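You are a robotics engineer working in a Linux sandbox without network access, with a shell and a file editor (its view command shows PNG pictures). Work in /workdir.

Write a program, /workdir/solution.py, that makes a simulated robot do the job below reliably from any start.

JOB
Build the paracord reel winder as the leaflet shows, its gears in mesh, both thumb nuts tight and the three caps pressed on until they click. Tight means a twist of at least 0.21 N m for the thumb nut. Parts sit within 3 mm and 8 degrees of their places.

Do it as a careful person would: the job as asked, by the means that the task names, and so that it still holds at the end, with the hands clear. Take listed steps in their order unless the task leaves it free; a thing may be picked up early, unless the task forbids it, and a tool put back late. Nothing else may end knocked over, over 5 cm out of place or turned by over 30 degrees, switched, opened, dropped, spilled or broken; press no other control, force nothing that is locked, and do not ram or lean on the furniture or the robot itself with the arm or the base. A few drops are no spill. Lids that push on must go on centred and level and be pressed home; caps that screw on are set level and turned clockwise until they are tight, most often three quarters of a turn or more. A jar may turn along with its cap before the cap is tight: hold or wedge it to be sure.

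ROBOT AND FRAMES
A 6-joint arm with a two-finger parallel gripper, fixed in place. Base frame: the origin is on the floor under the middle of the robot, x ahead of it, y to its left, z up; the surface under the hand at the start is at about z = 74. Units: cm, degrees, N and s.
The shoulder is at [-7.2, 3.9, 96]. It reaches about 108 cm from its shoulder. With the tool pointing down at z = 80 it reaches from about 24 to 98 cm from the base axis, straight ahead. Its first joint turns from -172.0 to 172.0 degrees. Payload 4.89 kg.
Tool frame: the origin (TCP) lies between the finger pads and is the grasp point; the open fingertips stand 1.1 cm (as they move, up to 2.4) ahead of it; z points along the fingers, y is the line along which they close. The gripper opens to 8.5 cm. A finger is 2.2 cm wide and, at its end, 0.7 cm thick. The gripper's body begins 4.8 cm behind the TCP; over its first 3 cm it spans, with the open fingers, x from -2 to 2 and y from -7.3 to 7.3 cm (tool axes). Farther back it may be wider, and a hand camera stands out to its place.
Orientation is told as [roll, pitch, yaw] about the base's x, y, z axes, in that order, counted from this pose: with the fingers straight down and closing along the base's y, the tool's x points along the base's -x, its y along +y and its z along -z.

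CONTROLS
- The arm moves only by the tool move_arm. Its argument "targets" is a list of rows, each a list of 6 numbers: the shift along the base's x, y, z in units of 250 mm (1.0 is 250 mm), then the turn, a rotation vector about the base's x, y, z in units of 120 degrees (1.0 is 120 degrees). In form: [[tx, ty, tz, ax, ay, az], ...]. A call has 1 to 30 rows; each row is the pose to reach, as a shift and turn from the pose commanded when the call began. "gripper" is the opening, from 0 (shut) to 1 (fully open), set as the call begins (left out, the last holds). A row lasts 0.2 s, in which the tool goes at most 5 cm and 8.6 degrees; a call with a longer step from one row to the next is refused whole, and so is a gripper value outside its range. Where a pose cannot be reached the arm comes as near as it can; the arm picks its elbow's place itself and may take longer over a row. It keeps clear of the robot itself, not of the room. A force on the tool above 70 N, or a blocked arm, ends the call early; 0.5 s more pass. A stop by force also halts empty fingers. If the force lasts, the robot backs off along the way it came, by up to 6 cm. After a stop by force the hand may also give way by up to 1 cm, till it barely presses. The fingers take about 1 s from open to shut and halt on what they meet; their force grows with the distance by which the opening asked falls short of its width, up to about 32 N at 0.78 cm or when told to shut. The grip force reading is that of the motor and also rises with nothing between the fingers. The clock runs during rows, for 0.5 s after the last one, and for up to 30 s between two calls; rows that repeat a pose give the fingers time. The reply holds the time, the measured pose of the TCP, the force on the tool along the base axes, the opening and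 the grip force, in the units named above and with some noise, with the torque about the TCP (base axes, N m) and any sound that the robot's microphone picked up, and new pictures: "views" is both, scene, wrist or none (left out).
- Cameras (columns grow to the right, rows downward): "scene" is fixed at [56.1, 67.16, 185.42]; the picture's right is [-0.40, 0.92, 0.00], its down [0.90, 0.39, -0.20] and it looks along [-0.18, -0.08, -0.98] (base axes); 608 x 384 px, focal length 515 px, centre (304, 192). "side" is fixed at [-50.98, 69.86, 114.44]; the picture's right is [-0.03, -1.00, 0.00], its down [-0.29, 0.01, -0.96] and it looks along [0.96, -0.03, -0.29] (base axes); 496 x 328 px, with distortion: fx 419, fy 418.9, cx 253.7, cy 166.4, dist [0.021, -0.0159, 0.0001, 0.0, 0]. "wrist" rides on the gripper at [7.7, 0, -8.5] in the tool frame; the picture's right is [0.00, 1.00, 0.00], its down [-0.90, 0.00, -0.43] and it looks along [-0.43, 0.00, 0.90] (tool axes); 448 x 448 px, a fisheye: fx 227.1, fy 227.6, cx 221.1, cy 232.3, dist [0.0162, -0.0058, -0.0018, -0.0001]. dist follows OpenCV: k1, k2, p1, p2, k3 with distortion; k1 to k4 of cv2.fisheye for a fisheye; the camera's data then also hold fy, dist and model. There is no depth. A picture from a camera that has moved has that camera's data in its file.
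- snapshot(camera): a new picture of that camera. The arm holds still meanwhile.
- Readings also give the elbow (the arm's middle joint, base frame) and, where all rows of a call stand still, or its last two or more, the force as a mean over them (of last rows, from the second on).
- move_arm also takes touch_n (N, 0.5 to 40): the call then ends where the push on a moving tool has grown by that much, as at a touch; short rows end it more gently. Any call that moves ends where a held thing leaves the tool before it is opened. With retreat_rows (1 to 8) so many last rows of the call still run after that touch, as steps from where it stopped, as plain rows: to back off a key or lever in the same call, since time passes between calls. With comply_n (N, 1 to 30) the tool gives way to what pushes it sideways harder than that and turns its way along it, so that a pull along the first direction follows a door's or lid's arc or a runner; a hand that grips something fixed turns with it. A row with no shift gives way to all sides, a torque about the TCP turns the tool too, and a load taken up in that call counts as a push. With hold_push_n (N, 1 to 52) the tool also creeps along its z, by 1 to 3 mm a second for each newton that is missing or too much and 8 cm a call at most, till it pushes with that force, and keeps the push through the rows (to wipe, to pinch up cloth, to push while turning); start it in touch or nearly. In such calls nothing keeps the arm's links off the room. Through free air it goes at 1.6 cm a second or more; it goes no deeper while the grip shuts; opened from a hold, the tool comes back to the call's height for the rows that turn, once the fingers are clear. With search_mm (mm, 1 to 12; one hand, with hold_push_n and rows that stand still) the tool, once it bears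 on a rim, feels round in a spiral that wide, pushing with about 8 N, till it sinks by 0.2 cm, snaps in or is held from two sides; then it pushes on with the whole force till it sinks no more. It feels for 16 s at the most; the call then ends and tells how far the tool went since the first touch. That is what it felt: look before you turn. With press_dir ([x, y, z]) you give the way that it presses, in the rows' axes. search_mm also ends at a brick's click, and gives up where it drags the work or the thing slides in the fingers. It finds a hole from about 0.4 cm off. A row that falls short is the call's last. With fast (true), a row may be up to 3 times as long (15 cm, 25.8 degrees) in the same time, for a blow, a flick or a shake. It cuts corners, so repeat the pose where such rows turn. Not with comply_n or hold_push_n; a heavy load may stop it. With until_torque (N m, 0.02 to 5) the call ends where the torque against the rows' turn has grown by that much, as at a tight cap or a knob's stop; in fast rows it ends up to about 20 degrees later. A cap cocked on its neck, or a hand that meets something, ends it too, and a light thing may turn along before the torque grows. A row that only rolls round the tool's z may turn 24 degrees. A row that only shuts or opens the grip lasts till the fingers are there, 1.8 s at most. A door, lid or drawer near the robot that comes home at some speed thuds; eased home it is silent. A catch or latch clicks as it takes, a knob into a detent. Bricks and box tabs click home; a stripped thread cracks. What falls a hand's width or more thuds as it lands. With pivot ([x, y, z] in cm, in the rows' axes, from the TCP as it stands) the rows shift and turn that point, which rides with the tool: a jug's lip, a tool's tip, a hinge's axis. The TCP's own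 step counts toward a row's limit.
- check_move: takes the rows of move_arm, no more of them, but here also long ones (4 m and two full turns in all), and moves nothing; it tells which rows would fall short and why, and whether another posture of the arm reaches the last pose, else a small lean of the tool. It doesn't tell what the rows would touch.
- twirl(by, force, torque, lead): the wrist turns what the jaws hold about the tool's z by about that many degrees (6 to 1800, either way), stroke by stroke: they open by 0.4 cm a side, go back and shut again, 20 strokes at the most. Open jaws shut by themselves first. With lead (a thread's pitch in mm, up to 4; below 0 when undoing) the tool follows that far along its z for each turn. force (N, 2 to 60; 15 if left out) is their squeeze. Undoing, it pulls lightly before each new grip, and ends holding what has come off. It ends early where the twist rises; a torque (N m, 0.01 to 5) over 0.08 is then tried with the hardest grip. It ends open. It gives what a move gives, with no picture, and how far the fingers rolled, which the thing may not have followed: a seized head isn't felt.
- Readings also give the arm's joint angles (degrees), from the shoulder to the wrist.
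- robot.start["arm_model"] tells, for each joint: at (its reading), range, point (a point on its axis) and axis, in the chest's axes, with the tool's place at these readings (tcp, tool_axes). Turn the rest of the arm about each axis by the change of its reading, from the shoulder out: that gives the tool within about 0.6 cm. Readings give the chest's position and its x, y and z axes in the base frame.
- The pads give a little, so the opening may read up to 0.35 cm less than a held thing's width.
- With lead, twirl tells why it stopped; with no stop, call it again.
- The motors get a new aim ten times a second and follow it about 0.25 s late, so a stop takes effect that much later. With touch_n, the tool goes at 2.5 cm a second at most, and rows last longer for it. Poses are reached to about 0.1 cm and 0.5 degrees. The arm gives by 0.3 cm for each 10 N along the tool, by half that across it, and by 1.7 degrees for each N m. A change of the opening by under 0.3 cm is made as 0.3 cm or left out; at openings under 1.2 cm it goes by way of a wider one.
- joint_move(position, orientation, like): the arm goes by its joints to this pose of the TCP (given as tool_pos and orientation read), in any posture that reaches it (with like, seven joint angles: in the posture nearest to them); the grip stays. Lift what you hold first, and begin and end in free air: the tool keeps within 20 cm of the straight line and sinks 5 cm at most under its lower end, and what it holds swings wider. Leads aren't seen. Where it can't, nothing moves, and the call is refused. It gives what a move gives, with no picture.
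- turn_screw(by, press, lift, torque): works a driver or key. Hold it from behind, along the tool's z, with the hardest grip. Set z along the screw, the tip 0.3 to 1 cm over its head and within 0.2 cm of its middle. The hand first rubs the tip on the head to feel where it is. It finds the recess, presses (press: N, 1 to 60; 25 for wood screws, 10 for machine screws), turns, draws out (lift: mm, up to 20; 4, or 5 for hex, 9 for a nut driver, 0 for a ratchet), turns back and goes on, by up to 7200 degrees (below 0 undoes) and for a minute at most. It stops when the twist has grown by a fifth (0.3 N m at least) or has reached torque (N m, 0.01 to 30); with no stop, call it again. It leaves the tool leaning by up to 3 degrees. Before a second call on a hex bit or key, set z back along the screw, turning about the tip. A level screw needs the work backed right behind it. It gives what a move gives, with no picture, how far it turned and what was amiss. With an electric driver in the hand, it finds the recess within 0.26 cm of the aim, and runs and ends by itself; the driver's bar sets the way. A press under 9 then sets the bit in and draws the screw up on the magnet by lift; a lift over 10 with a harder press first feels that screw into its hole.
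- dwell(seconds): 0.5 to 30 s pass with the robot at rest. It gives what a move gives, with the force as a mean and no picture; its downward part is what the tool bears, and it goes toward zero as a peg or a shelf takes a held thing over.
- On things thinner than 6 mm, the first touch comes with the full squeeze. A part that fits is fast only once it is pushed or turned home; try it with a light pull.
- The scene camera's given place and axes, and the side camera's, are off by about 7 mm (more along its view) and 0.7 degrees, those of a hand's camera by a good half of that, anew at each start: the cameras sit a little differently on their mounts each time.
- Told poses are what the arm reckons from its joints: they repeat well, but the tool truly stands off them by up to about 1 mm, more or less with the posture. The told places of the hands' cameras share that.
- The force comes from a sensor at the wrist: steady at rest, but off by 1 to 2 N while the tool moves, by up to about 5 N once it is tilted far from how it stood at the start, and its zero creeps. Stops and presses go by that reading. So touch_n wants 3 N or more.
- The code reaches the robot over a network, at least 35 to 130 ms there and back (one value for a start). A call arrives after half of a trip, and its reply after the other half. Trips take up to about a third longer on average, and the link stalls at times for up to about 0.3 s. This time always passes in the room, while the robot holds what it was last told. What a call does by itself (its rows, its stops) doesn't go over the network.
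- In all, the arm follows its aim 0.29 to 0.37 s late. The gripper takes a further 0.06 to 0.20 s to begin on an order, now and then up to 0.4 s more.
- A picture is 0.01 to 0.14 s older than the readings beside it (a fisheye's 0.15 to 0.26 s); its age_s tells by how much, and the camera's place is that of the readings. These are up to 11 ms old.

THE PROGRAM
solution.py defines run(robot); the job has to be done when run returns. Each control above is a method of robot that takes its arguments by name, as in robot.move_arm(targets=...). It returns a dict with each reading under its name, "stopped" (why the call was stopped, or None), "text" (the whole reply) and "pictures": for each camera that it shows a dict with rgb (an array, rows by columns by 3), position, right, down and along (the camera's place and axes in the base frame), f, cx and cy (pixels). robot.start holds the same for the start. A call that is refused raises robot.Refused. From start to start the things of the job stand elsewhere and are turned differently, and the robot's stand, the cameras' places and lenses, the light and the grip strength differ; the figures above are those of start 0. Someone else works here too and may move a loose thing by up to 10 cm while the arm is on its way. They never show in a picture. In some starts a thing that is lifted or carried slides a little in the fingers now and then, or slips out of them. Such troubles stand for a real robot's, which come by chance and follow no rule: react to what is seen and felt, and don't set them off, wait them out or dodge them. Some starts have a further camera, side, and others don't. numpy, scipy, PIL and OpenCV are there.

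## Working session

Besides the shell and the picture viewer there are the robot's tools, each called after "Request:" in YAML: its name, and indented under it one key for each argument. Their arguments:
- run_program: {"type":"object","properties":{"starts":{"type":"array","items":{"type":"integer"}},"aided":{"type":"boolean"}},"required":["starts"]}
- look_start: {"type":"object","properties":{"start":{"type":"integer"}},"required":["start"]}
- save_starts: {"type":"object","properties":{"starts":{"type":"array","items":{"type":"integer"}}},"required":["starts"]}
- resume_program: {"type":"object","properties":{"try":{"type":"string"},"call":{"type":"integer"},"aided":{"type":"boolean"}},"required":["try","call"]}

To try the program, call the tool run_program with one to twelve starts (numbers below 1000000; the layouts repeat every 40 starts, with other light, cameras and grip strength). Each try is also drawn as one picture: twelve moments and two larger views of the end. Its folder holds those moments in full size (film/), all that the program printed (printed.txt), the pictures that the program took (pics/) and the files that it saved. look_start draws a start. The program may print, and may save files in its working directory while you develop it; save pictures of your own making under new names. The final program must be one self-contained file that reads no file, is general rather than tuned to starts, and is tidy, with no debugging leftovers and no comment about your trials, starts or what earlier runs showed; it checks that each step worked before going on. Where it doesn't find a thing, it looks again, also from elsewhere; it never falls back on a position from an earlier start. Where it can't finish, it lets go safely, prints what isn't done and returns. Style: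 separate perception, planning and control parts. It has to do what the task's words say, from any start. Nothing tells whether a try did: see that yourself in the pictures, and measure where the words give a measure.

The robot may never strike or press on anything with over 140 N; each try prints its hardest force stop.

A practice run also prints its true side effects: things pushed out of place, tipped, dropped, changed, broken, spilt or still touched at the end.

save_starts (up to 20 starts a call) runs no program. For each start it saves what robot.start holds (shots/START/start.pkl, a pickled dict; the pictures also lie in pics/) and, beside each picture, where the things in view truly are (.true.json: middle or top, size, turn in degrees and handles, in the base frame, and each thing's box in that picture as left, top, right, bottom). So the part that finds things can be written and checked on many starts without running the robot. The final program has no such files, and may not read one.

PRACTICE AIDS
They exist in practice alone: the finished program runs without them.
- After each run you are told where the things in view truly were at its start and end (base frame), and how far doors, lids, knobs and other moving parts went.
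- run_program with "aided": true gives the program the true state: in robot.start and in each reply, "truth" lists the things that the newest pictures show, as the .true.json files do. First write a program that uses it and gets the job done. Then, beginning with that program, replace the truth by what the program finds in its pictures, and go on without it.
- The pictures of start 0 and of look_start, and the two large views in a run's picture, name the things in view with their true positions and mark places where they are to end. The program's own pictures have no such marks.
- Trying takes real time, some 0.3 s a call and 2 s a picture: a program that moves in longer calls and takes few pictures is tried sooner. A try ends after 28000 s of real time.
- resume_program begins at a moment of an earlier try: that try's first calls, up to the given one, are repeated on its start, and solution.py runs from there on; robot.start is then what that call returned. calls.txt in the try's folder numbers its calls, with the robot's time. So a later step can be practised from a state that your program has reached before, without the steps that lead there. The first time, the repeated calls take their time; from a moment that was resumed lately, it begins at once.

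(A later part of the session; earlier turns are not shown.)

```bash
cd /workdir && cat src/60_control.py src/65_handling.py
```

```text
# ----------------------------------------------------------------------------------------------
# Control: moving the arm
# ----------------------------------------------------------------------------------------------

STROKE = 90.0        # the turn of one stroke on a nut
ARM_GIVE = 0.03      # how far the arm gives along the tool for each newton


class Trouble(Exception):
    """Something did not go as planned."""


def steps_between(start, goal, stride, swing=8.0):
    """Poses from start (left out) to goal, at most `stride` cm and `swing` degrees apart."""
    shift, turn = goal[:3, 3] - start[:3, 3], rotation_vector(goal[:3, :3] @ start[:3, :3].T)
    count = max(1, math.ceil(np.linalg.norm(shift) / stride), math.ceil(np.linalg.norm(turn) / swing))
    return [turned(shifted(start, shift * share), turn * share) for share in np.arange(1, count + 1) / count]


def rolls(tool, angle, swing):
    """Poses that roll the tool about its own axis, clockwise as seen from behind, at most `swing` degrees apart."""
    count = max(1, math.ceil(abs(angle) / swing))
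    return [turned(tool, angle * share * tool[:3, 2]) for share in np.arange(1, count + 1) / count]


class Arm:
    """The robot's arm, moved by poses of the tool, with its latest readings."""

    def __init__(self, robot):
        self.robot = robot
        self.mount = np.zeros(6)
        self.heard = ""
        self.free_push = 0.0
        self.load_width = 0.0    # the opening round what the fingers are meant to hold
        self._read(robot.start)
        self.aim = self.tool

    def _read(self, reply):
        self.reply = reply
        self.tool = pose(reply["tool_pos"], Rotation.from_euler("xyz", reply["orientation"], degrees=True).as_matrix() @ TOOL_DOWN)
        self.opening = min(max(reply["grip_width"], 0.0), FULL_OPENING)
        self.push = reply.get("mean force", reply["force"])[2] - self.free_push
        self.stopped = reply["stopped"] or ""
        self.heard += f" {reply.get('heard', '')}"

    def _call(self, poses, views="none", **options):
        """One call through these poses.  Rows count from the aim, which the readings keep in check."""
        rows = [np.r_[(tool[:3, 3] - self.aim[:3, 3]) / 25.0, rotation_vector(tool[:3, :3] @ self.aim[:3, :3].T) / 120.0].tolist()
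                for tool in poses]
        try:
            self._read(self.robot.move_arm(targets=rows, views=views, **options))
        except self.robot.Refused as refusal:
            raise Trouble(f"a move was refused: {refusal}") from refusal
        shift = self.tool[:3, 3] - poses[-1][:3, 3]
        turn = rotation_vector(self.tool[:3, :3] @ poses[-1][:3, :3].T)
        yielded = self.stopped or "hold_push_n" in options
        if yielded or np.linalg.norm(shift[:2]) > 0.3 or np.linalg.norm(turn) > 1.5:
            self.aim = shifted(self.tool, -ARM_GIVE * max(0.0, self.push - 2.0) * UP)
        elif abs(self.push) < 2.5:
            self.aim = turned(shifted(poses[-1], 0.3 * shift), 0.3 * turn)
        else:
            self.aim = poses[-1]
        if not yielded and np.linalg.norm(shift) > 2.0:
            self.stopped = "it fell short"
        if self.load_width and (self.opening < self.load_width - 0.6 or "left the tool" in self.stopped):
            raise Trouble("the part has slipped")

    def follow(self, route, stride=4.5, settle=1, views="none", **options):
        """Goes through these poses; tells whether it got to the end without a stop."""
        poses = [self.aim]
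        for tool in route:
            if not np.allclose(tool, poses[-1], atol=0.01):
                poses += steps_between(poses[-1], tool, stride)
        poses = poses[1:] + poses[-1:] * max(settle, len(poses) == 1)
        while poses:
            poses, count = steps_between(self.aim, poses[0], 4.8, 8.3) + poses[1:], 1
            while count < min(len(poses), 30) and np.trace(poses[count][:3, :3] @ self.aim[:3, :3].T) > -0.9:
                count += 1
            batch, poses = poses[:count], poses[count:]
            self._call(batch, "none" if poses else views, **options)
            if self.stopped:
                return False
        return True

    def tare(self):
        """Takes the present force reading as that of a hand in free air."""
        self.free_push += self.push
        self.push = 0.0

    def rise(self, height, stride=1.0, **options):
        return self.follow([shifted(self.aim, height * UP)], stride, **options)

    def sink(self, depth, force, stride=0.2):
        """Goes slowly down; tells whether it got there without a push of this force."""
        return self.follow([shifted(self.aim, -depth * UP)], stride, 2, touch_n=force)

    def ease_off(self):
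        """Takes away the push on what is under the hand."""
        if self.push > 3.0:
            self.rise(ARM_GIVE * self.push)

    def bear_down(self, force, poses, **options):
        """Pushes straight down with this force through these poses."""
        self._call(poses, hold_push_n=max(1.0, force + self.free_push), press_dir=[0, 0, -1], **options)

    def give_way(self):
        """Pushes down and lets a chamfer lead the held part in."""
        self.bear_down(8.0, [self.aim] * 8, comply_n=1.5)

    def feel_round(self):
        """Feels in a spiral for the hole."""
        self.bear_down(8.0, [self.aim] * 10, search_mm=3.0)

    def wiggle(self, about, angle):
        """Turns to and fro about the upright through a point, with a light push."""
        shares = np.sin(np.linspace(0.0, 2 * math.pi, 29))
        self.bear_down(5.0, [turned(self.aim, (0, 0, angle * share), about) for share in shares])

    def stroke(self, end, opening, torque, swing):
        """Turns back open, then clockwise to the end pose with the fingers shut; tells whether the twist rose to `torque`."""
        ahead = wrap(yaw_of(self.aim) - yaw_of(end))
        centring = steps_between(self.aim, turned(end, ahead * UP), 1.0)
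        back = rolls(centring[-1], ahead - STROKE, 23.0)
        self._call([self.aim, *centring, *back, back[-1]], gripper=opening / FULL_OPENING)
        self._call([self.aim, *rolls(self.aim, STROKE, swing)], gripper=0.0, until_torque=torque)
        return "torque" in self.stopped

    def rub_round(self, force, angle, torque):
        """Turns clockwise while pushing down; tells whether the twist rose to `torque`."""
        self.bear_down(force, [self.aim] * 10)
        self.bear_down(force, rolls(self.aim, angle, 3.0), until_torque=torque)
        return "torque" in self.stopped

    def grip(self, opening, views="none"):
        self.load_width = 0.0
        self._call([self.aim] * 2, views, gripper=min(1.0, opening / FULL_OPENING))

    def view(self):
        """The hand camera's picture from the latest call, or a new one."""
        if "wrist" not in self.reply["pictures"]:
            self._call([self.aim], "wrist")
        return View(self.reply["pictures"]["wrist"], self.tool, self.opening, self.mount)

    def scene_view(self):
        return View(self.robot.snapshot(camera="scene")["pictures"]["scene"])
# ----------------------------------------------------------------------------------------------
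# Control: looking about
# ----------------------------------------------------------------------------------------------

CARRY_HEIGHT, SEARCH_HEIGHT = 5.5, 10.5
SURVEY_SPOTS = ((33, -16), (33, 10), (11, -3), (11, -18), (-11, -18), (-11, -3), (-33, 10), (-33, -16))
BASE_LOOKS = ((-7, 0, 20), (0, 45, 0), (7, 90, 25), (7, 180, 20), (0, 135, 0), (-7, 90, -5))    # x, yaw, lean
CLOSE_LOOKS = ((0, 0), (0, 30), (120, 25), (-120, 25))                                          # yaw, lean


class Impasse(Exception):
    """The job cannot go on."""


def travel(arm, scene, goal, opening=None, load=(), views="none", lowest=CARRY_HEIGHT):
    """Moves the hand over everything to this pose, and to this opening on the way."""
    openings = arm.opening, arm.opening if opening is None else opening
    route, options = plan_route(relief_of(scene), arm.aim, goal, openings, load, lowest), {}
    if route is None:
        raise Trouble("there is no way for the arm")
    if opening is not None:
        arm.follow(route[:2])
        route, options = route[2:], {"gripper": min(1.0, opening / FULL_OPENING)}
    if not arm.follow(route, settle=2, views=views, **options):
        raise Trouble(f"the arm was stopped: {arm.stopped}")
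    arm.tare()


def insist(name, find, *looks):
    """Takes one look after another until `find` makes something of the views; returns that with them."""
    views = []
    for look in looks:
        views += look()
        found = find(views) if views else None
        if found is not None:
            return found, views
    raise Impasse(f"the {name} is not to be found")


class Lookout:
    """Takes the empty hand's camera about and keeps the scene up to date."""

    def __init__(self, arm):
        self.arm = arm
        table, _ = insist("table", lambda views: find_table(views, views[0].on_level(views[0].centre, TABLE_HEIGHT)),
                          lambda: [View(arm.reply["pictures"]["scene"])], lambda: [arm.scene_view(), arm.view()])
        self.scene = Scene(table)

    def look_at(self, target, distance, lowest=14.0, **wishes):
        """A view of this point from above, or none if the arm cannot get there."""
        arm, scene = self.arm, self.scene
        screens = scene.screens()[:1] if scene.leaflet is not None else ()
        look = plan_look(relief_of(scene), arm.aim, target, distance, lowest, screens, **wishes)
        if look is None:
            return []
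        travel(arm, scene, look, FULL_OPENING, views="wrist", lowest=SEARCH_HEIGHT)
        return [arm.view()]

    def look_over(self, spots=SURVEY_SPOTS, distance=27.0, **wishes):
        return [view for x, y in spots for view in self.look_at(carry(self.scene.table.frame, (x, y, 0)), distance, **wishes)]

    def look_round(self, target):
        """Close views of a point from above and from three sides."""
        yaw = yaw_of(self.arm.aim)
        return [view for turn, lean in CLOSE_LOOKS for view in self.look_at(target, 22.0, yaw=yaw + turn, lean=lean)]

    def look_along_base(self):
        scene = self.scene
        along = yaw_of(scene.table.frame) + wrap(yaw_of(scene.base) - yaw_of(scene.table.frame), 180)
        return [view for x, yaw, lean in BASE_LOOKS
                for view in self.look_at(carry(scene.base, (x, 0, BASE_TOP)), 22.0, 15.0, yaw=along + yaw, lean=lean)]

    def survey(self):
        """Finds the leaflet, the base and the parts; returns the close views of the base."""
        scene, high = self.scene, functools.partial(self.look_over, distance=48.0, lowest=35.0)
        leaflet, far = insist("leaflet", lambda views: find_leaflet(views, scene.table),
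                              lambda: high(((-12, 0), (12, 0)), lean=20), lambda: high(((25, 5), (0, 5), (-25, 5)), lean=10))
        scene.leaflet = refine_leaflet(leaflet, far)
        scene.base, views = insist("base", lambda views: find_base(far + views, scene), self.look_over, lambda: self.look_over(lean=20))
        close = self.look_along_base()
        views += close
        self.calibrate(close, far + views)
        scene.table = refine_table(scene.table, far + views)
        scene.leaflet = refine_leaflet(scene.leaflet, far + views)
        scene.loose = find_parts([step.kind for step in STEPS], views, scene, scene.table.frame[:3, 3], scene.table.radius)
        for kind in SEARCH_ORDER:
            missing = sum(step.kind is kind for step in STEPS) - sum(part.kind is kind for part in scene.loose)
            scene.lost += [Part(kind, scene.table.frame, True) for _ in range(missing)]
        return close

    def calibrate(self, close, others=()):
        """Learns the hand camera's mount and the base's pose from close views of the base."""
        mount, base, support = fit_mount(close, self.scene.base)
        if support < LEAST_SUPPORT:
            raise Trouble("the base is not seen clearly")
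        self.arm.mount, self.scene.base = mount, base
        for view in others:
            view.remount(mount)

    def relocate_base(self):
        """Finds the base again after it has been moved."""
        scene, before = self.scene, self.scene.base
        base, _ = insist("base", lambda views: find_base(views, scene),
                         lambda: [view for x in (-8, 8) for view in self.look_at(carry(before, (x, 0, 0)), 36.0, 22.0)], self.look_over)
        scene.base = upright(*base[:3, 3], yaw_of(before) + wrap(yaw_of(base) - yaw_of(before), 180))
        scene.base, support = fit_base(self.look_along_base(), scene)
        if support < LEAST_SUPPORT:
            raise Trouble("the base is not seen clearly")

    def review(self, view):
        """Notes as lost what this view shows to have been moved; tells whether all was in its place."""
        moved = [part for part in self.scene.loose if has_moved(part, view, self.scene)]
        self.scene.loose = [part for part in self.scene.loose if part not in moved]
        self.scene.lost += moved
        return not moved

    def search(self, lost, step):
        """Finds a part again: round where it last was, on the pin of this step, or else anywhere on the table."""
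        scene, views, tried = self.scene, [], []
        near = scene.table.nearest(lost.middle)
        pin = carry(scene.base, (step.x, 0, step.z))
        on_pin = find_on_pin(step, self.look_round(pin), scene) if lost.kind is step.kind and gap(near, pin) < 3.0 else (0.0, None)
        for aside in ((0, 0, 0), (9, -4, 0), (-9, -4, 0)):
            views += self.look_at(scene.table.nearest(near + scene.table.frame[:3, :3] @ aside), 26.0)
            score, part = max(self.recognise(lost, views, near, 15.0, tried), on_pin, key=lambda find: find[0])
            if score > SURE_EVIDENCE:
                return part
        for lean in (0, 20):
            views = self.look_over(lean=lean)
            for _ in range(2):
                score, part = self.recognise(lost, views, scene.table.frame[:3, 3], scene.table.radius, tried)
                if score > SURE_EVIDENCE:
                    return part
        raise Impasse(f"a {lost.kind.name} is not to be found")

    def recognise(self, lost, views, centre, reach, tried):
        """The evidence for the likeliest sighting of a lost part, away from the places tried, and the part as seen."""
        scene, kind = self.scene, lost.kind
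        for part in find_parts([kind], views, scene, centre, reach + kind.radius) if lost.stocked and views else ():
            return math.inf, part
        places = landing_places(scene, centre, reach)
        for place in tried:
            places = places[np.linalg.norm((places - place)[:, :2], axis=1) > 1.5]
        _, guess = find_fallen(kind, places, views, scene)
        if guess is None:
            return 0.0, None
        tried.append(guess.middle)
        return find_fallen(kind, landing_places(scene, guess.middle, 2.0), self.look_round(guess.middle), scene)


# ----------------------------------------------------------------------------------------------
# Control: handling the parts
# ----------------------------------------------------------------------------------------------

SEATED_TWIST, FIRM_TWIST = 0.15, 0.3     # N m; a nut counts as tight from 0.21 on
MOST_STROKES = 36


class Hand:
    """Takes parts, sets them in their places, and presses or screws them home."""

    def __init__(self, arm, scene):
        self.arm, self.scene = arm, scene
        self.part = None     # the part in the fingers
        self.grasp = None    # how it was taken
        self.held = None     # its pose in the tool frame

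    @property
    def frame(self):
        """The held part's pose."""
        return self.arm.tool @ self.held

    def go(self, goal, opening=None, views="none"):
        shape = self.part and self.part.kind.shape
        load = [carry(self.held, points) for points in (shape.edges[::3, :3], *shape.solids())] if self.part else ()
        travel(self.arm, self.scene, goal, opening, load, views)

    def bring(self, frame, views="none"):
        """Carries the held part to this pose."""
        self.go(frame @ inverse(self.held), views=views)

    def take(self, part, grasp):
        """Comes down round a part, closes on it and lifts it a little."""
        arm, kind = self.arm, part.kind
        arm.follow([shifted(grasp.tool, (HEADROOM - 1.0) * UP)])
        arm.follow([grasp.tool], 0.5, 2, touch_n=10.0)
        if arm.tool[2, 3] - grasp.tool[2, 3] > 0.25:
            arm.rise(HEADROOM)
            raise Trouble(f"the fingers met something beside the {kind.name}")
        arm.ease_off()
        arm.grip(0.0, "wrist")
        if not -0.45 < arm.opening - grasp.width < 0.3:
            arm.grip(grasp.opening)
            arm.rise(HEADROOM)
            raise Trouble(f"the fingers did not close on the {kind.name}")
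        self.scene.take_up(part)
        self.part, self.grasp, self.held = Part(kind, part.frame), grasp, inverse(arm.tool) @ part.frame
        arm.load_width = arm.opening
        self.check_hold(arm.view())
        arm.rise(2.0, 0.7)

    def check_hold(self, view):
        """Learns from a view how the part sits in the fingers; tells whether it is still about as it was taken."""
        held = fit_held(self.part.kind, self.held, view)
        if held is not None:
            self.held = held
        return held is not None

    def let_go(self, opening, views="none"):
        """Opens and rises; the part counts as lost until it has been seen again."""
        self.arm.ease_off()
        self.scene.lost.append(self.part.at(self.frame))
        self.part = None
        self.arm.grip(opening)
        self.arm.rise(HEADROOM, 1.5, settle=2, views=views)

    def set_down(self, release):
        """Sets the held part on the table."""
        self.bring(shifted(release.frame, 3.0 * UP))
        self.arm.sink(3.05, 5.0, 0.3)
        self.let_go(release.opening)

    def get_free(self):
        """Empties the hand after a mishap: what is still in it is set down on the table."""
        arm, width = self.arm, self.grasp.width
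        arm.grip(0.0)
        arm.ease_off()
        holding = arm.opening > min(1.0, width - 0.3)
        if not holding or not arm.rise(HEADROOM, 0.5, touch_n=8.0):
            self.let_go(width + 1.0)
            return
        arm.load_width = arm.opening
        release = plan_setting_down(self.scene, self.part, self.grasp, self.held)
        if release is None:
            raise Impasse(f"there is no room to set the {self.part.kind.name} down")
        self.set_down(release)

    def hover(self, step, goal):
        """Brings the part over its seat; returns its goal there as the hand camera sees it, or None if the base has moved."""
        scene, kind, on_base = self.scene, step.kind, inverse(self.scene.base) @ goal
        over = shifted(on_base, (step.entry + 1.5 - on_base[2, 3]) * UP)
        for tool in plan_sightings(scene, scene.base @ over @ inverse(self.held), self.arm.opening, kind is PLATE):
            self.go(tool, views="wrist")
            view = self.arm.view()
            if not self.check_hold(view):
                raise Trouble(f"the {kind.name} has slid in the fingers")
            base = refit_base(view, scene, [(kind.shape, view.tool @ self.held)])
            if base is not None:
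                scene.base = base
                self.bring(base @ over)
                return base @ on_base
        return None

    def lower(self, step, goal):
        """Lowers the part from over its seat and works it in where it is held up."""
        arm, kind, floor = self.arm, step.kind, self.scene.base[2, 3]
        home = goal[2, 3] + step.leeway
        arm.follow([shifted(goal, (floor + step.entry + 0.3 - goal[2, 3]) * UP) @ inverse(self.held)], 0.6, 2)
        searches = [arm.give_way, arm.feel_round] * 2
        wiggles = [lambda angle=angle: arm.wiggle(self.frame[:3, 3], angle) for angle in kind.wiggles]
        while True:
            arm.sink(self.frame[2, 3] - home + 0.45, 10.0)
            if self.frame[2, 3] < home:
                return
            entered = self.frame[2, 3] < floor + step.entry - 0.6
            remedies = wiggles if wiggles and (entered or kind is GUIDE and len(searches) < 3) else searches
            if not remedies:
                raise Trouble(f"the {kind.name} does not go into its place")
            remedies.pop(0)()

    def touch(self, point, force, swing=0):
        """Comes down on a point with the shut fingertips; returns how far above it they stopped."""
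        tool = plan_press(self.scene, point, swing)
        if tool is None:
            raise Trouble("there is no room to press")
        self.go(shifted(tool, 1.6 * UP), 0.0)
        self.arm.sink(2.3 + ARM_GIVE * force, force, 0.15)
        return self.arm.tool[2, 3] - tool[2, 3]

    def press(self, point, force):
        """Presses on a point and rises again; returns how far above it the fingertips stopped."""
        proud = self.touch(point, force)
        self.arm.rise(2.5)
        return proud

    def seat_plate(self, step):
        top = step.z + PLATE.height
        if max(self.press(carry(self.scene.base, (x, 0, top)), 15.0) for x in PLATE_PRESSES) > 0.2:
            raise Trouble("the bridge plate does not lie flat")

    def screw_down(self, step):
        """Turns a nut down its stud and tightens it; where the fingers slip, the fingertips press and turn it."""
        arm, grip = self.arm, plan_twirl(self.scene, step)
        if grip is None:
            raise Trouble("there is no room to turn the thumb nut")
        seat, opening = self.scene.base @ step.seat, NUT.width + 0.9
        self.go(shifted(seat @ grip, 2.5 * UP), opening)
        if not arm.sink(2.5, 10.0, 0.4):
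            raise Trouble("the fingers met something beside the thumb nut")
        for _ in range(MOST_STROKES):
            if arm.stroke(seat @ grip, opening, SEATED_TWIST, 23.0) or arm.opening < NUT.width - 0.5:
                break
        tight = arm.opening > NUT.width - 0.5 and arm.stroke(seat @ grip, opening, FIRM_TWIST, 4.0)
        arm.grip(opening)
        arm.rise(3.0)
        proud = self.touch(carry(seat, NUT.height * UP), 8.0, 0 if tight else 60)
        tight = abs(proud) < 0.13 and (tight or arm.rub_round(40.0, 60.0, FIRM_TWIST))
        arm.rise(3.5)
        if not tight:
            raise Trouble("the thumb nut is not down and tight")

    def press_cap(self, step):
        """Presses a cap that has not yet clicked."""
        top = carry(self.scene.base @ step.seat, CAP.height * UP)
        for force in (32.0, 45.0):
            proud = self.press(top, force)
            if "snap" in self.arm.heard or abs(proud) < 0.1:
                return
            if proud < 0:
                break
        raise Trouble("the cap does not click on")
```

```bash
cd /workdir && cat src/70_job.py && cat dev/dbg.py dev/lib.py dev/feas.py tmp/f16c.py dev/lg.sh dev/sub.py
```

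```text
# ----------------------------------------------------------------------------------------------
# The job
# ----------------------------------------------------------------------------------------------

MOST_ROUNDS = 14     # for one step


class Builder:
    """Takes the leaflet's steps one by one."""

    def __init__(self, robot):
        self.arm = Arm(robot)
        self.lookout = Lookout(self.arm)
        self.scene = self.lookout.scene
        self.hand = Hand(self.arm, self.scene)
        self.base_moved = False
        self.done = []

    def get_ready(self):
        """Finds everything, and feels for the base's height, on which all else rests."""
        scene = self.scene
        close = self.lookout.survey()
        proud = self.hand.press(carry(scene.base, (*BASE_TOUCH, BASE_TOP)), 6.0)
        scene.raise_all(proud)
        self.lookout.calibrate(close)

    def aim_at(self, part, grasp):
        """Looks at the part from over its grasp and corrects both; tells whether the grasp still holds good."""
        self.hand.go(shifted(grasp.tool, HEADROOM * UP), grasp.opening, "wrist")
        view = self.arm.view()
        if not self.lookout.review(view):
            return False
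        seen, _ = fit_part(part, [view], self.scene, self.scene.screens(part), 0.3)
        if seen is None:
            return True
        moved = gap(seen.position, part.position)
        grasp.tool, part.frame = seen.frame @ inverse(part.frame) @ grasp.tool, seen.frame
        return moved < 0.4

    def advance(self, step):
        """Moves one part for this step: to its seat if it can, else to a better place on the table."""
        move = plan_move(self.scene, step)
        if move is None:
            raise Impasse(f"the hand cannot get at the {step.kind.name}")
        if self.aim_at(move.part, move.grasp):
            self.hand.take(move.part, move.grasp)
            if move.to_seat:
                self.install(step, move.release)
            else:
                self.hand.set_down(move.release)

    def install(self, step, release):
        """Sets the held part on its seat and sees that it stays there."""
        arm, hand, scene = self.arm, self.hand, self.scene
        goal = hand.hover(step, release.frame)
        if goal is None:
            self.base_moved = True
            raise Trouble("the base is not where it was")
        arm.heard = ""
        hand.lower(step, goal)
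        if step.kind is CAP and "snap" not in arm.heard:
            arm.sink(0.8, 16.0, 0.1)
        hand.let_go(release.opening, "wrist")
        if is_seated(step, arm.view(), scene):
            scene.lost.pop()
            scene.built[step] = step.seat

    def secure(self, step):
        """Does what a part needs once it is on its seat."""
        if step.kind is PLATE:
            self.hand.seat_plate(step)
        elif step.kind is NUT:
            self.hand.screw_down(step)
        elif step.kind is CAP and "snap" not in self.arm.heard:
            self.hand.press_cap(step)

    def regain(self, step):
        """Empties the hand and finds again whatever is not known to be in its place."""
        scene = self.scene
        if self.hand.part:
            self.hand.get_free()
        if self.base_moved:
            self.lookout.relocate_base()
            self.base_moved = False
        while scene.lost:
            part = self.lookout.search(scene.lost[0], step)
            scene.lost.pop(0)
            x, y, z = carry(inverse(scene.base @ step.seat), part.position)
            if part.kind is step.kind and not part.fallen and math.hypot(x, y) < 0.3 and -0.2 < z < step.leeway:
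                scene.built[step] = step.seat
            else:
                scene.loose.append(part)

    def complete(self, step):
        scene, reason = self.scene, f"the {step.kind.name} does not get to its place"
        for _ in range(MOST_ROUNDS):
            try:
                self.regain(step)
                if step not in scene.built:
                    self.advance(step)
                if step in scene.built:
                    self.secure(step)
                    self.done.append(step)
                    return
            except Trouble as trouble:
                reason = str(trouble)
                if scene.built.pop(step, None) is not None:
                    self.arm.rise(HEADROOM)
                    scene.lost.append(Part(step.kind, scene.base @ step.seat))
        raise Impasse(reason)

    def withdraw(self):
        """Sets down whatever is in the hand and takes the hand clear of the work."""
        with contextlib.suppress(Trouble, Impasse):
            if self.hand.part:
                self.hand.get_free()
        with contextlib.suppress(Trouble):
            if self.hand.part:
                self.arm.sink(self.arm.tool[2, 3] - self.scene.table.z, 5.0, 0.4)
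                self.hand.let_go(self.hand.grasp.width + 1.0)
            if self.scene.base is not None:
                self.lookout.look_at(self.scene.base[:3, 3], 36.0, 24.0)


def run(robot):
    builder = None
    try:
        builder = Builder(robot)
        builder.get_ready()
        for step in STEPS:
            builder.complete(step)
    except (Trouble, Impasse) as reason:
        left = [step.kind.name for step in STEPS if builder is None or step not in builder.done]
        print(f"Stopped because {reason}. Not fitted: {', '.join(left)}.")
    if builder:
        builder.withdraw()
import pickle, time, traceback
np.set_printoptions(precision=2,suppress=True,linewidth=200)
LOG=open('log.txt','w'); REC=[]; STATE={}; EVENTS=[]
def log(*a): print(*a,file=LOG,flush=True)
def short(r):
    if isinstance(r,np.ndarray) and r.shape==(4,4): return '%s/%.1f'%(r[:3,3],yaw_of(r))+('/t%.0f'%tilt_of(r) if 3<tilt_of(r)<177 else '')
    if isinstance(r,(float,np.floating)): return '%.2f'%r
    if isinstance(r,(tuple,list)): return '('+','.join(short(x) for x in r[:4])+')'
    if isinstance(r,Part): return r.kind.name+short(r.frame)+('/flip' if tilt_of(r.frame)>177 else '')
    if isinstance(r,Kind): return r.name
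    if isinstance(r,Step): return '%s@%.1f'%(r.kind.name,r.x)
    if isinstance(r,Grasp): return 'G[c%.1f lean%.0f yaw%.0f o%.1f]'%(r.cost,lean_of(r.tool),yaw_of(r.tool),r.opening)
    if isinstance(r,Move): return short((r.part,r.grasp,r.release,r.to_seat))
    if isinstance(r,Release): return 'R[c%.1f %s]'%(r.cost,short(r.frame))
    if isinstance(r,(View,Scene,Shape)): return '_'
    return str(r)
def spy(owner,name,args=True):
    f=owner[name] if isinstance(owner,dict) else getattr(owner,name)
    def g(*a,**k):
        shown=a if isinstance(owner,dict) else a[1:]; t=time.time()
        try: r=f(*a,**k)
        except (Trouble,Impasse) as e:
            if not hasattr(e,'seen'): e.seen=1; log('  !',name,e,'#%d'%STATE['n']); EVENTS.append('%s#%d'%(str(e)[:40],STATE['n']))
            raise
        b=STATE['b']; A=b.arm; extra=''
        if not isinstance(owner,dict):
            extra='t%.0f #%d F%.1f w%.2f %s'%(A.reply['time_s'],STATE.get('n',0),A.push,A.opening,'S' if A.stopped else '')
            if b.hand.part: extra+=' foot%s'%carry(inverse(b.scene.base),b.hand.frame[:3,3])
        if name in('search','set_down','rub_round','press_cap','relocate_base','feel_round'): EVENTS.append(name+(':'+r.kind.name+'%.0f'%tilt_of(r.frame) if name=='search' else ''))
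        log('  ',name,short(shown) if args else '','->',short(r),extra,'(%.0fs)'%(time.time()-t) if time.time()-t>20 else ''); return r
    if isinstance(owner,dict): owner[name]=g
    else: setattr(owner,name,g)
for n in ('sink','give_way','feel_round','wiggle','rub_round'): spy(Arm,n)
for c in (Builder,Hand,Lookout):
    for n in [n for n,f in vars(c).items() if callable(f) and n[0]!='_' and n not in('go','bring','look_at','look_over','look_round','look_along_base','review','check_hold','secure','install','let_go','press','regain','advance')]: spy(c,n,n in('complete','search'))
for n in ('fit_held','refit_base','find_fallen','find_on_pin','is_seated','fit_mount','fit_base','plan_move'): spy(globals(),n,False)
_init=Builder.__init__
def init(s,r): STATE['b']=s; _init(s,r)
Builder.__init__=init
_view=Arm.view
def view(s):
    v=_view(s); b=STATE['b']; sc=b.scene; h=b.hand
    REC.append(dict(pic=dict(s.reply['pictures']['wrist']),tool=s.tool,opening=s.opening,mount=s.mount,truth=s.reply.get('truth'),caller=traceback.extract_stack()[-2].name,n=STATE.get('n',0),
        held=h.held,part=h.part and h.part.kind.name,table=(sc.table.frame,sc.table.half),leaflet=sc.leaflet,base=sc.base,loose=[(p.kind.name,p.frame) for p in sc.loose],built=[(STEPS.index(k),f) for k,f in sc.built.items()],rests=[(s.drums,s.blocks,f) for s,f in sc.stands]))
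    if h.part and s.reply.get('truth'):
        k=h.part.kind; fr=s.tool@h.held; c=carry(fr,(-1.53*(k is CRANK),0,k.height/2))
        T=[t for t in s.reply['truth'] if k.name in t['name']]
        if T:
            t=min(T,key=lambda t:np.linalg.norm(t['centre']-c)); log('    truth-held',(t['centre']-c)@tool_axes(yaw_of(s.tool)),'%.0f'%wrap(t['yaw']-yaw_of(fr),k.period or 1),t.get('size'),t.get('tilt',''))
    return v
Arm.view=view
class Count:
    def __init__(s,r): s.r=r; s.start=r.start; s.Refused=r.Refused
    def __getattr__(s,n):
        def f(**k):
            STATE['n']=STATE.get('n',0)+1; r=getattr(s.r,n)(**k)
            if r.get('heard'): log('   heard',r['heard'],'#%d'%STATE['n'])
            if r.get('stopped') and 'as much as was asked' not in r['stopped']: log('   STOP',r['stopped'][:110],'#%d'%STATE['n'],r.get('wrist_torque'))
            if r.get('grip_force',0)>15 and 'gf' not in STATE and STATE['b'].hand.part: STATE['gf']=r['grip_force']
            if r.get('stops so far')!=STATE.get('stops') and 'tool_pos' in r: STATE['stops']=r.get('stops so far'); log('   STOPS',STATE['stops'],r.get('hardest press of base, trunk or arm so far'))
            return r
        return f
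_run=run
def run(robot):
    t0=time.time()
    try: _run(Count(robot))
    except Exception: log(traceback.format_exc()); print(traceback.format_exc().splitlines()[-1][:200])
    b=STATE['b']; print('grip',STATE.get('gf'),'done',len(b.done),'sim %.0f real %.0f calls %d'%(b.arm.reply['time_s'],time.time()-t0,STATE['n']),'; '.join(EVENTS)[:500])
    pickle.dump(REC,open('rec.pkl','wb'))
import glob,json,pickle,sys,os
sys.path.insert(0,'/workdir/tmp')
from mont import mont
_src=''.join(open(f).read()+'\n\n' for f in sorted(glob.glob('/workdir/src/*.py')))
open('/workdir/tmp/_all.py','w').write(_src)
exec(compile(_src,'/workdir/tmp/_all.py','exec'))
np.set_printoptions(precision=3,suppress=True,linewidth=160)
CAM_IN_TOOL=pose([7.687,0,-8.4],np.array([[0,1,0],[-0.9028,0,-0.4301],[-0.4301,0,0.9028]]).T)
def V(png,mount=np.zeros(6),opening=8.5):
    p=json.load(open(png[:-4]+'.json')); p['rgb']=cv2.imread(png)[...,::-1]
    v=View(p,None,opening,mount)
    if 'wrist' in png: v.tool=v.told@inverse(CAM_IN_TOOL)
    return v
def draw(view,items,centre=None,size=60,zoom=6,lab='',screens=()):
    c=view.project(np.array(centre,float)) if centre is not None else view.centre
    x0,y0=c[0]-size,c[1]-size
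    M=np.array([[zoom,0,-x0*zoom],[0,zoom,-y0*zoom]])
    im=cv2.warpAffine(np.ascontiguousarray(view.rgb[...,::-1]),M,(int(2*size*zoom),)*2,flags=cv2.INTER_CUBIC)
    im=(255*(im/255.)**0.7).astype(np.uint8)
    for shape,fr in items:
        e=edges_in_view(shape,fr,view,screens)
        if len(e)==0: continue
        for p in view.project(carry(fr,e[:,:3])):
            cv2.circle(im,(int((p[0]-x0)*zoom*4),int((p[1]-y0)*zoom*4)),4,(0,255,0),-1,cv2.LINE_AA,2)
    cv2.putText(im,lab,(4,14),0,0.45,(0,255,255))
    return im
def REC(run):
    "-> scene view, truth dict list, [(tag, View)]"
    sc,tr,rec=pickle.load(open(f'/workdir/runs/{run}/rec.pkl','rb'))
    T={}
    for l in [tr]+[r[4] or [] for r in rec]:
        for t in l: T[(t['name'],tuple(t['centre']))]=t
    return View(sc),list(T.values()),[(r[0],View(r[1],r[2],r[3])) for r in rec]
def SITE(run):
    "calibrated survey: table, leaflet, base, views, truth"
    sc,T,vs=REC(run); W=[v for _,v in vs]; f=f'/workdir/runs/{run}/site.pkl'
    if not os.path.exists(f):
        table=find_table([sc],sc.on_level(sc.centre,74)); L=find_leaflet(W[:2],table); scr=[(leaflet_shape(),leaflet_sheet(L))]
        m,B,_=calibrate(W[10:],find_base(W[:10],table,scr))
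        for v in W: v.remount(m)
        table=refine_table(table,W[:10]); pickle.dump((table.frame,table.half,L,B,m),open(f,'wb'))
    fr,h,L,B,m=pickle.load(open(f,'rb'))
    for v in W: v.remount(m)
    return Table(fr,h),L,B,W,T
NAMES={'shaft bush':BUSH,'large gear':LARGE_GEAR,'middle gear':MIDDLE_GEAR,'small gear':SMALL_GEAR,'pillar':PILLAR,'bridge plate':PLATE,'crank':CRANK,'winder reel':REEL,'cord guide':GUIDE,'shaft cap':CAP,'thumb nut':NUT,'winder base':BASE}
def true_part(t):
    k=NAMES[t['name']]; fr=upright(*t['centre'][:2],74+k.rest,t['yaw'])
    return Part(k,fr@upright(1.53,0,0) if k is CRANK else fr,True)
KN={k.name:k for k in SEARCH_ORDER}
def RUN(run):
    "-> list of (record, View, Scene) of a job run"
    out=[]
    for r in pickle.load(open(f'/workdir/runs/{run}/rec.pkl','rb')):
        sc=Scene(Table(*r['table'])); sc.leaflet=r['leaflet']; sc.base=r['base']; sc.loose=[Part(KN[n],f) for n,f in r['loose']]; sc.built={STEPS[i]:f for i,f in r['built']}
        for p in sc.loose: p.stocked=not p.fallen and abs(p.frame[2,3]-74-p.kind.rest)<0.25
        for d,b,f in r.get('rests',()): s=Shape(); s.drums=d; s.blocks=b; sc.stands.append((s,f))
        out.append((r,View(r['pic'],r['tool'],r['opening'],r['mount']),sc))
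    return out
def TRUTH(run):
    "true parts at the start, from the aided records (first sighting of each)"
    T=[]
    for r in pickle.load(open(f'/workdir/runs/{run}/rec.pkl','rb')):
        if r['caller']!='look_at': break
        for t in r['truth'] or []:
            if t['name'] in NAMES and not any(u['name']==t['name'] and gap(u['centre'],t['centre'])<1 for u in T): T.append(t)
    return [true_part(t) for t in T]
def SURVEY(run):
    "-> calibrated survey views, empty scene, parts found in the run"
    R=RUN(run); n=next(i for i,(r,_,_) in enumerate(R) if r['loose']); W=[v for _,v,_ in R[:n]]
    for v in W: v.remount(R[n][0]['mount'])
    sc=R[n][2]; found=sc.loose; sc.loose=[]; return W,sc,found
import sys,time; sys.path.insert(0,'/workdir/dev')
from lib import *
from col import truth
def layout(i):
    T=truth(i); f=f'/workdir/tmp/lay{i}.pkl'
    b=[t for t in T if t['name']=='winder base'][0]; B=upright(*b['centre'][:2],74,b['yaw']); loose=[true_part(t) for t in T if t['name']!='winder base']
    if not os.path.exists(f):
        sv=V(f'/workdir/shots/{i}/pics/000_scene.png'); all_=Shape()
        for sh,fr in [(BASE.shape,B)]+[(p.kind.shape,p.frame) for p in loose]:
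            e=edges_in_view(sh,fr,sv); all_._add(carry(fr,e[:,:3]),e[:,3:6]@fr[:3,:3].T,1.0)
        def place(v,view): view.remount(v); return np.eye(4)
        v,sup=align(all_,[sv],place,(1,1,1,1,1,1),reaches=(14,12,9,7,5,4,3,2,1.5)); sv.remount(v)
        table=find_table([sv],sv.on_level(sv.centre,74))
        L=refine_leaflet(find_leaflet([sv],table),[sv]); print(i,round(sup,2),table.half,carry(inverse(table.frame),L[:3,3])[:2])
        pickle.dump((table.frame,L),open(f,'wb'))
    fr,L=pickle.load(open(f,'rb'))
    sc=Scene(Table(fr,np.array([45.8,28.75]))); sc.leaflet=L; sc.base=B; sc.loose=loose
    return sc
if __name__=='__main__':
  for i in map(int,sys.argv[1:]):
    sc=layout(i); out=[]; t0=time.time()
    if sc.leaflet is None: print(i,'no leaflet'); continue
    for st in STEPS:
        if st.kind is NUT:
            g=plan_twirl(sc,st); out+=['tw:NONE']*(g is None); sc.built[st]=st.seat; continue
        c=[(plan_fitting(sc,p,st),p) for p in sc.loose if p.kind is st.kind]
        ok=[x for x in c if x[0]]
        if not ok:
            p=c[0][1] if c else None; g=plan_staging(sc,p) if c else None
            if g:
                p.frame=g[1].frame; t=plan_fitting(sc,p,st); out.append(st.kind.name+':staged %.0f/%.1f'%(lean_of(g[0].tool),g[0].cost)+('' if t else ' NONE'))
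            else: out.append(st.kind.name+':NONE'+('' if c else '?'))
        else:
            (t,r),p=min(ok,key=lambda x:x[0][0].cost+x[0][1].cost)
            if t.cost+r.cost>6.5 or abs(lean_of(t.tool))>30: out.append('%s:%.0f/%.1f'%(st.kind.name,lean_of(t.tool),t.cost+r.cost))
        if p: sc.loose.remove(p)
        sc.built[st]=st.seat
    print(i,'%.0fs'%(time.time()-t0),' '.join(out),flush=True)
import sys; sys.path.insert(0,'/workdir/dev'); from feas import *
sc=layout(16)
p=max((p for p in sc.loose if p.kind is CAP),key=lambda p:carry(inverse(sc.table.frame),p.position)[1]); sc.loose=[p]+[q for q in sc.loose if q.kind is GUIDE]
for st in STEPS[:-2]: sc.built[st]=st.seat
for st in (STEPS[-2],)*2+(STEPS[-1],):
    t=time.time(); m=plan_move(sc,st); print(m.part.kind.name,m.to_seat,lean_of(m.grasp.tool),m.grasp.cost,m.release.cost,tilt_of(m.release.frame),m.release.frame[:3,3],time.time()-t)
    sc.take_up(m.part)
    if m.to_seat: sc.built[st]=st.seat
    else: sc.loose.append(Part(m.part.kind,upright(*m.release.frame[:2,3],74,bearing(m.release.frame[:3,2]))@m.part.kind.resting(m.part.kind.tilts[0])))
#!/bin/bash
# lg.sh RUN [from-pattern]: short log
f=$(ls -d /workdir/runs/$1*|head -1)/log.txt
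grep -v "^   \(lower\|hover\|aim_at\|refit_base\|fit_held\|recognise\) \|^    \|is_seated  -> True" $f | cut -c1-${W:-170} | sed -n "/${2:-.}/,\$p"
def sub(f,*pairs):
    f='/workdir/'+f; s=open(f).read()
    for a,b in zip(pairs[::2],pairs[1::2]):
        assert s.count(a)>=1,(f,a)
        s=s.replace(a,b)
    open(f,'w').write(s)
def between(f,a,b,new):
    f='/workdir/'+f; s=open(f).read(); i=s.index(a); j=s.index(b,i+1) if b else len(s)
    open(f,'w').write(s[:i]+new+s[j:])
```

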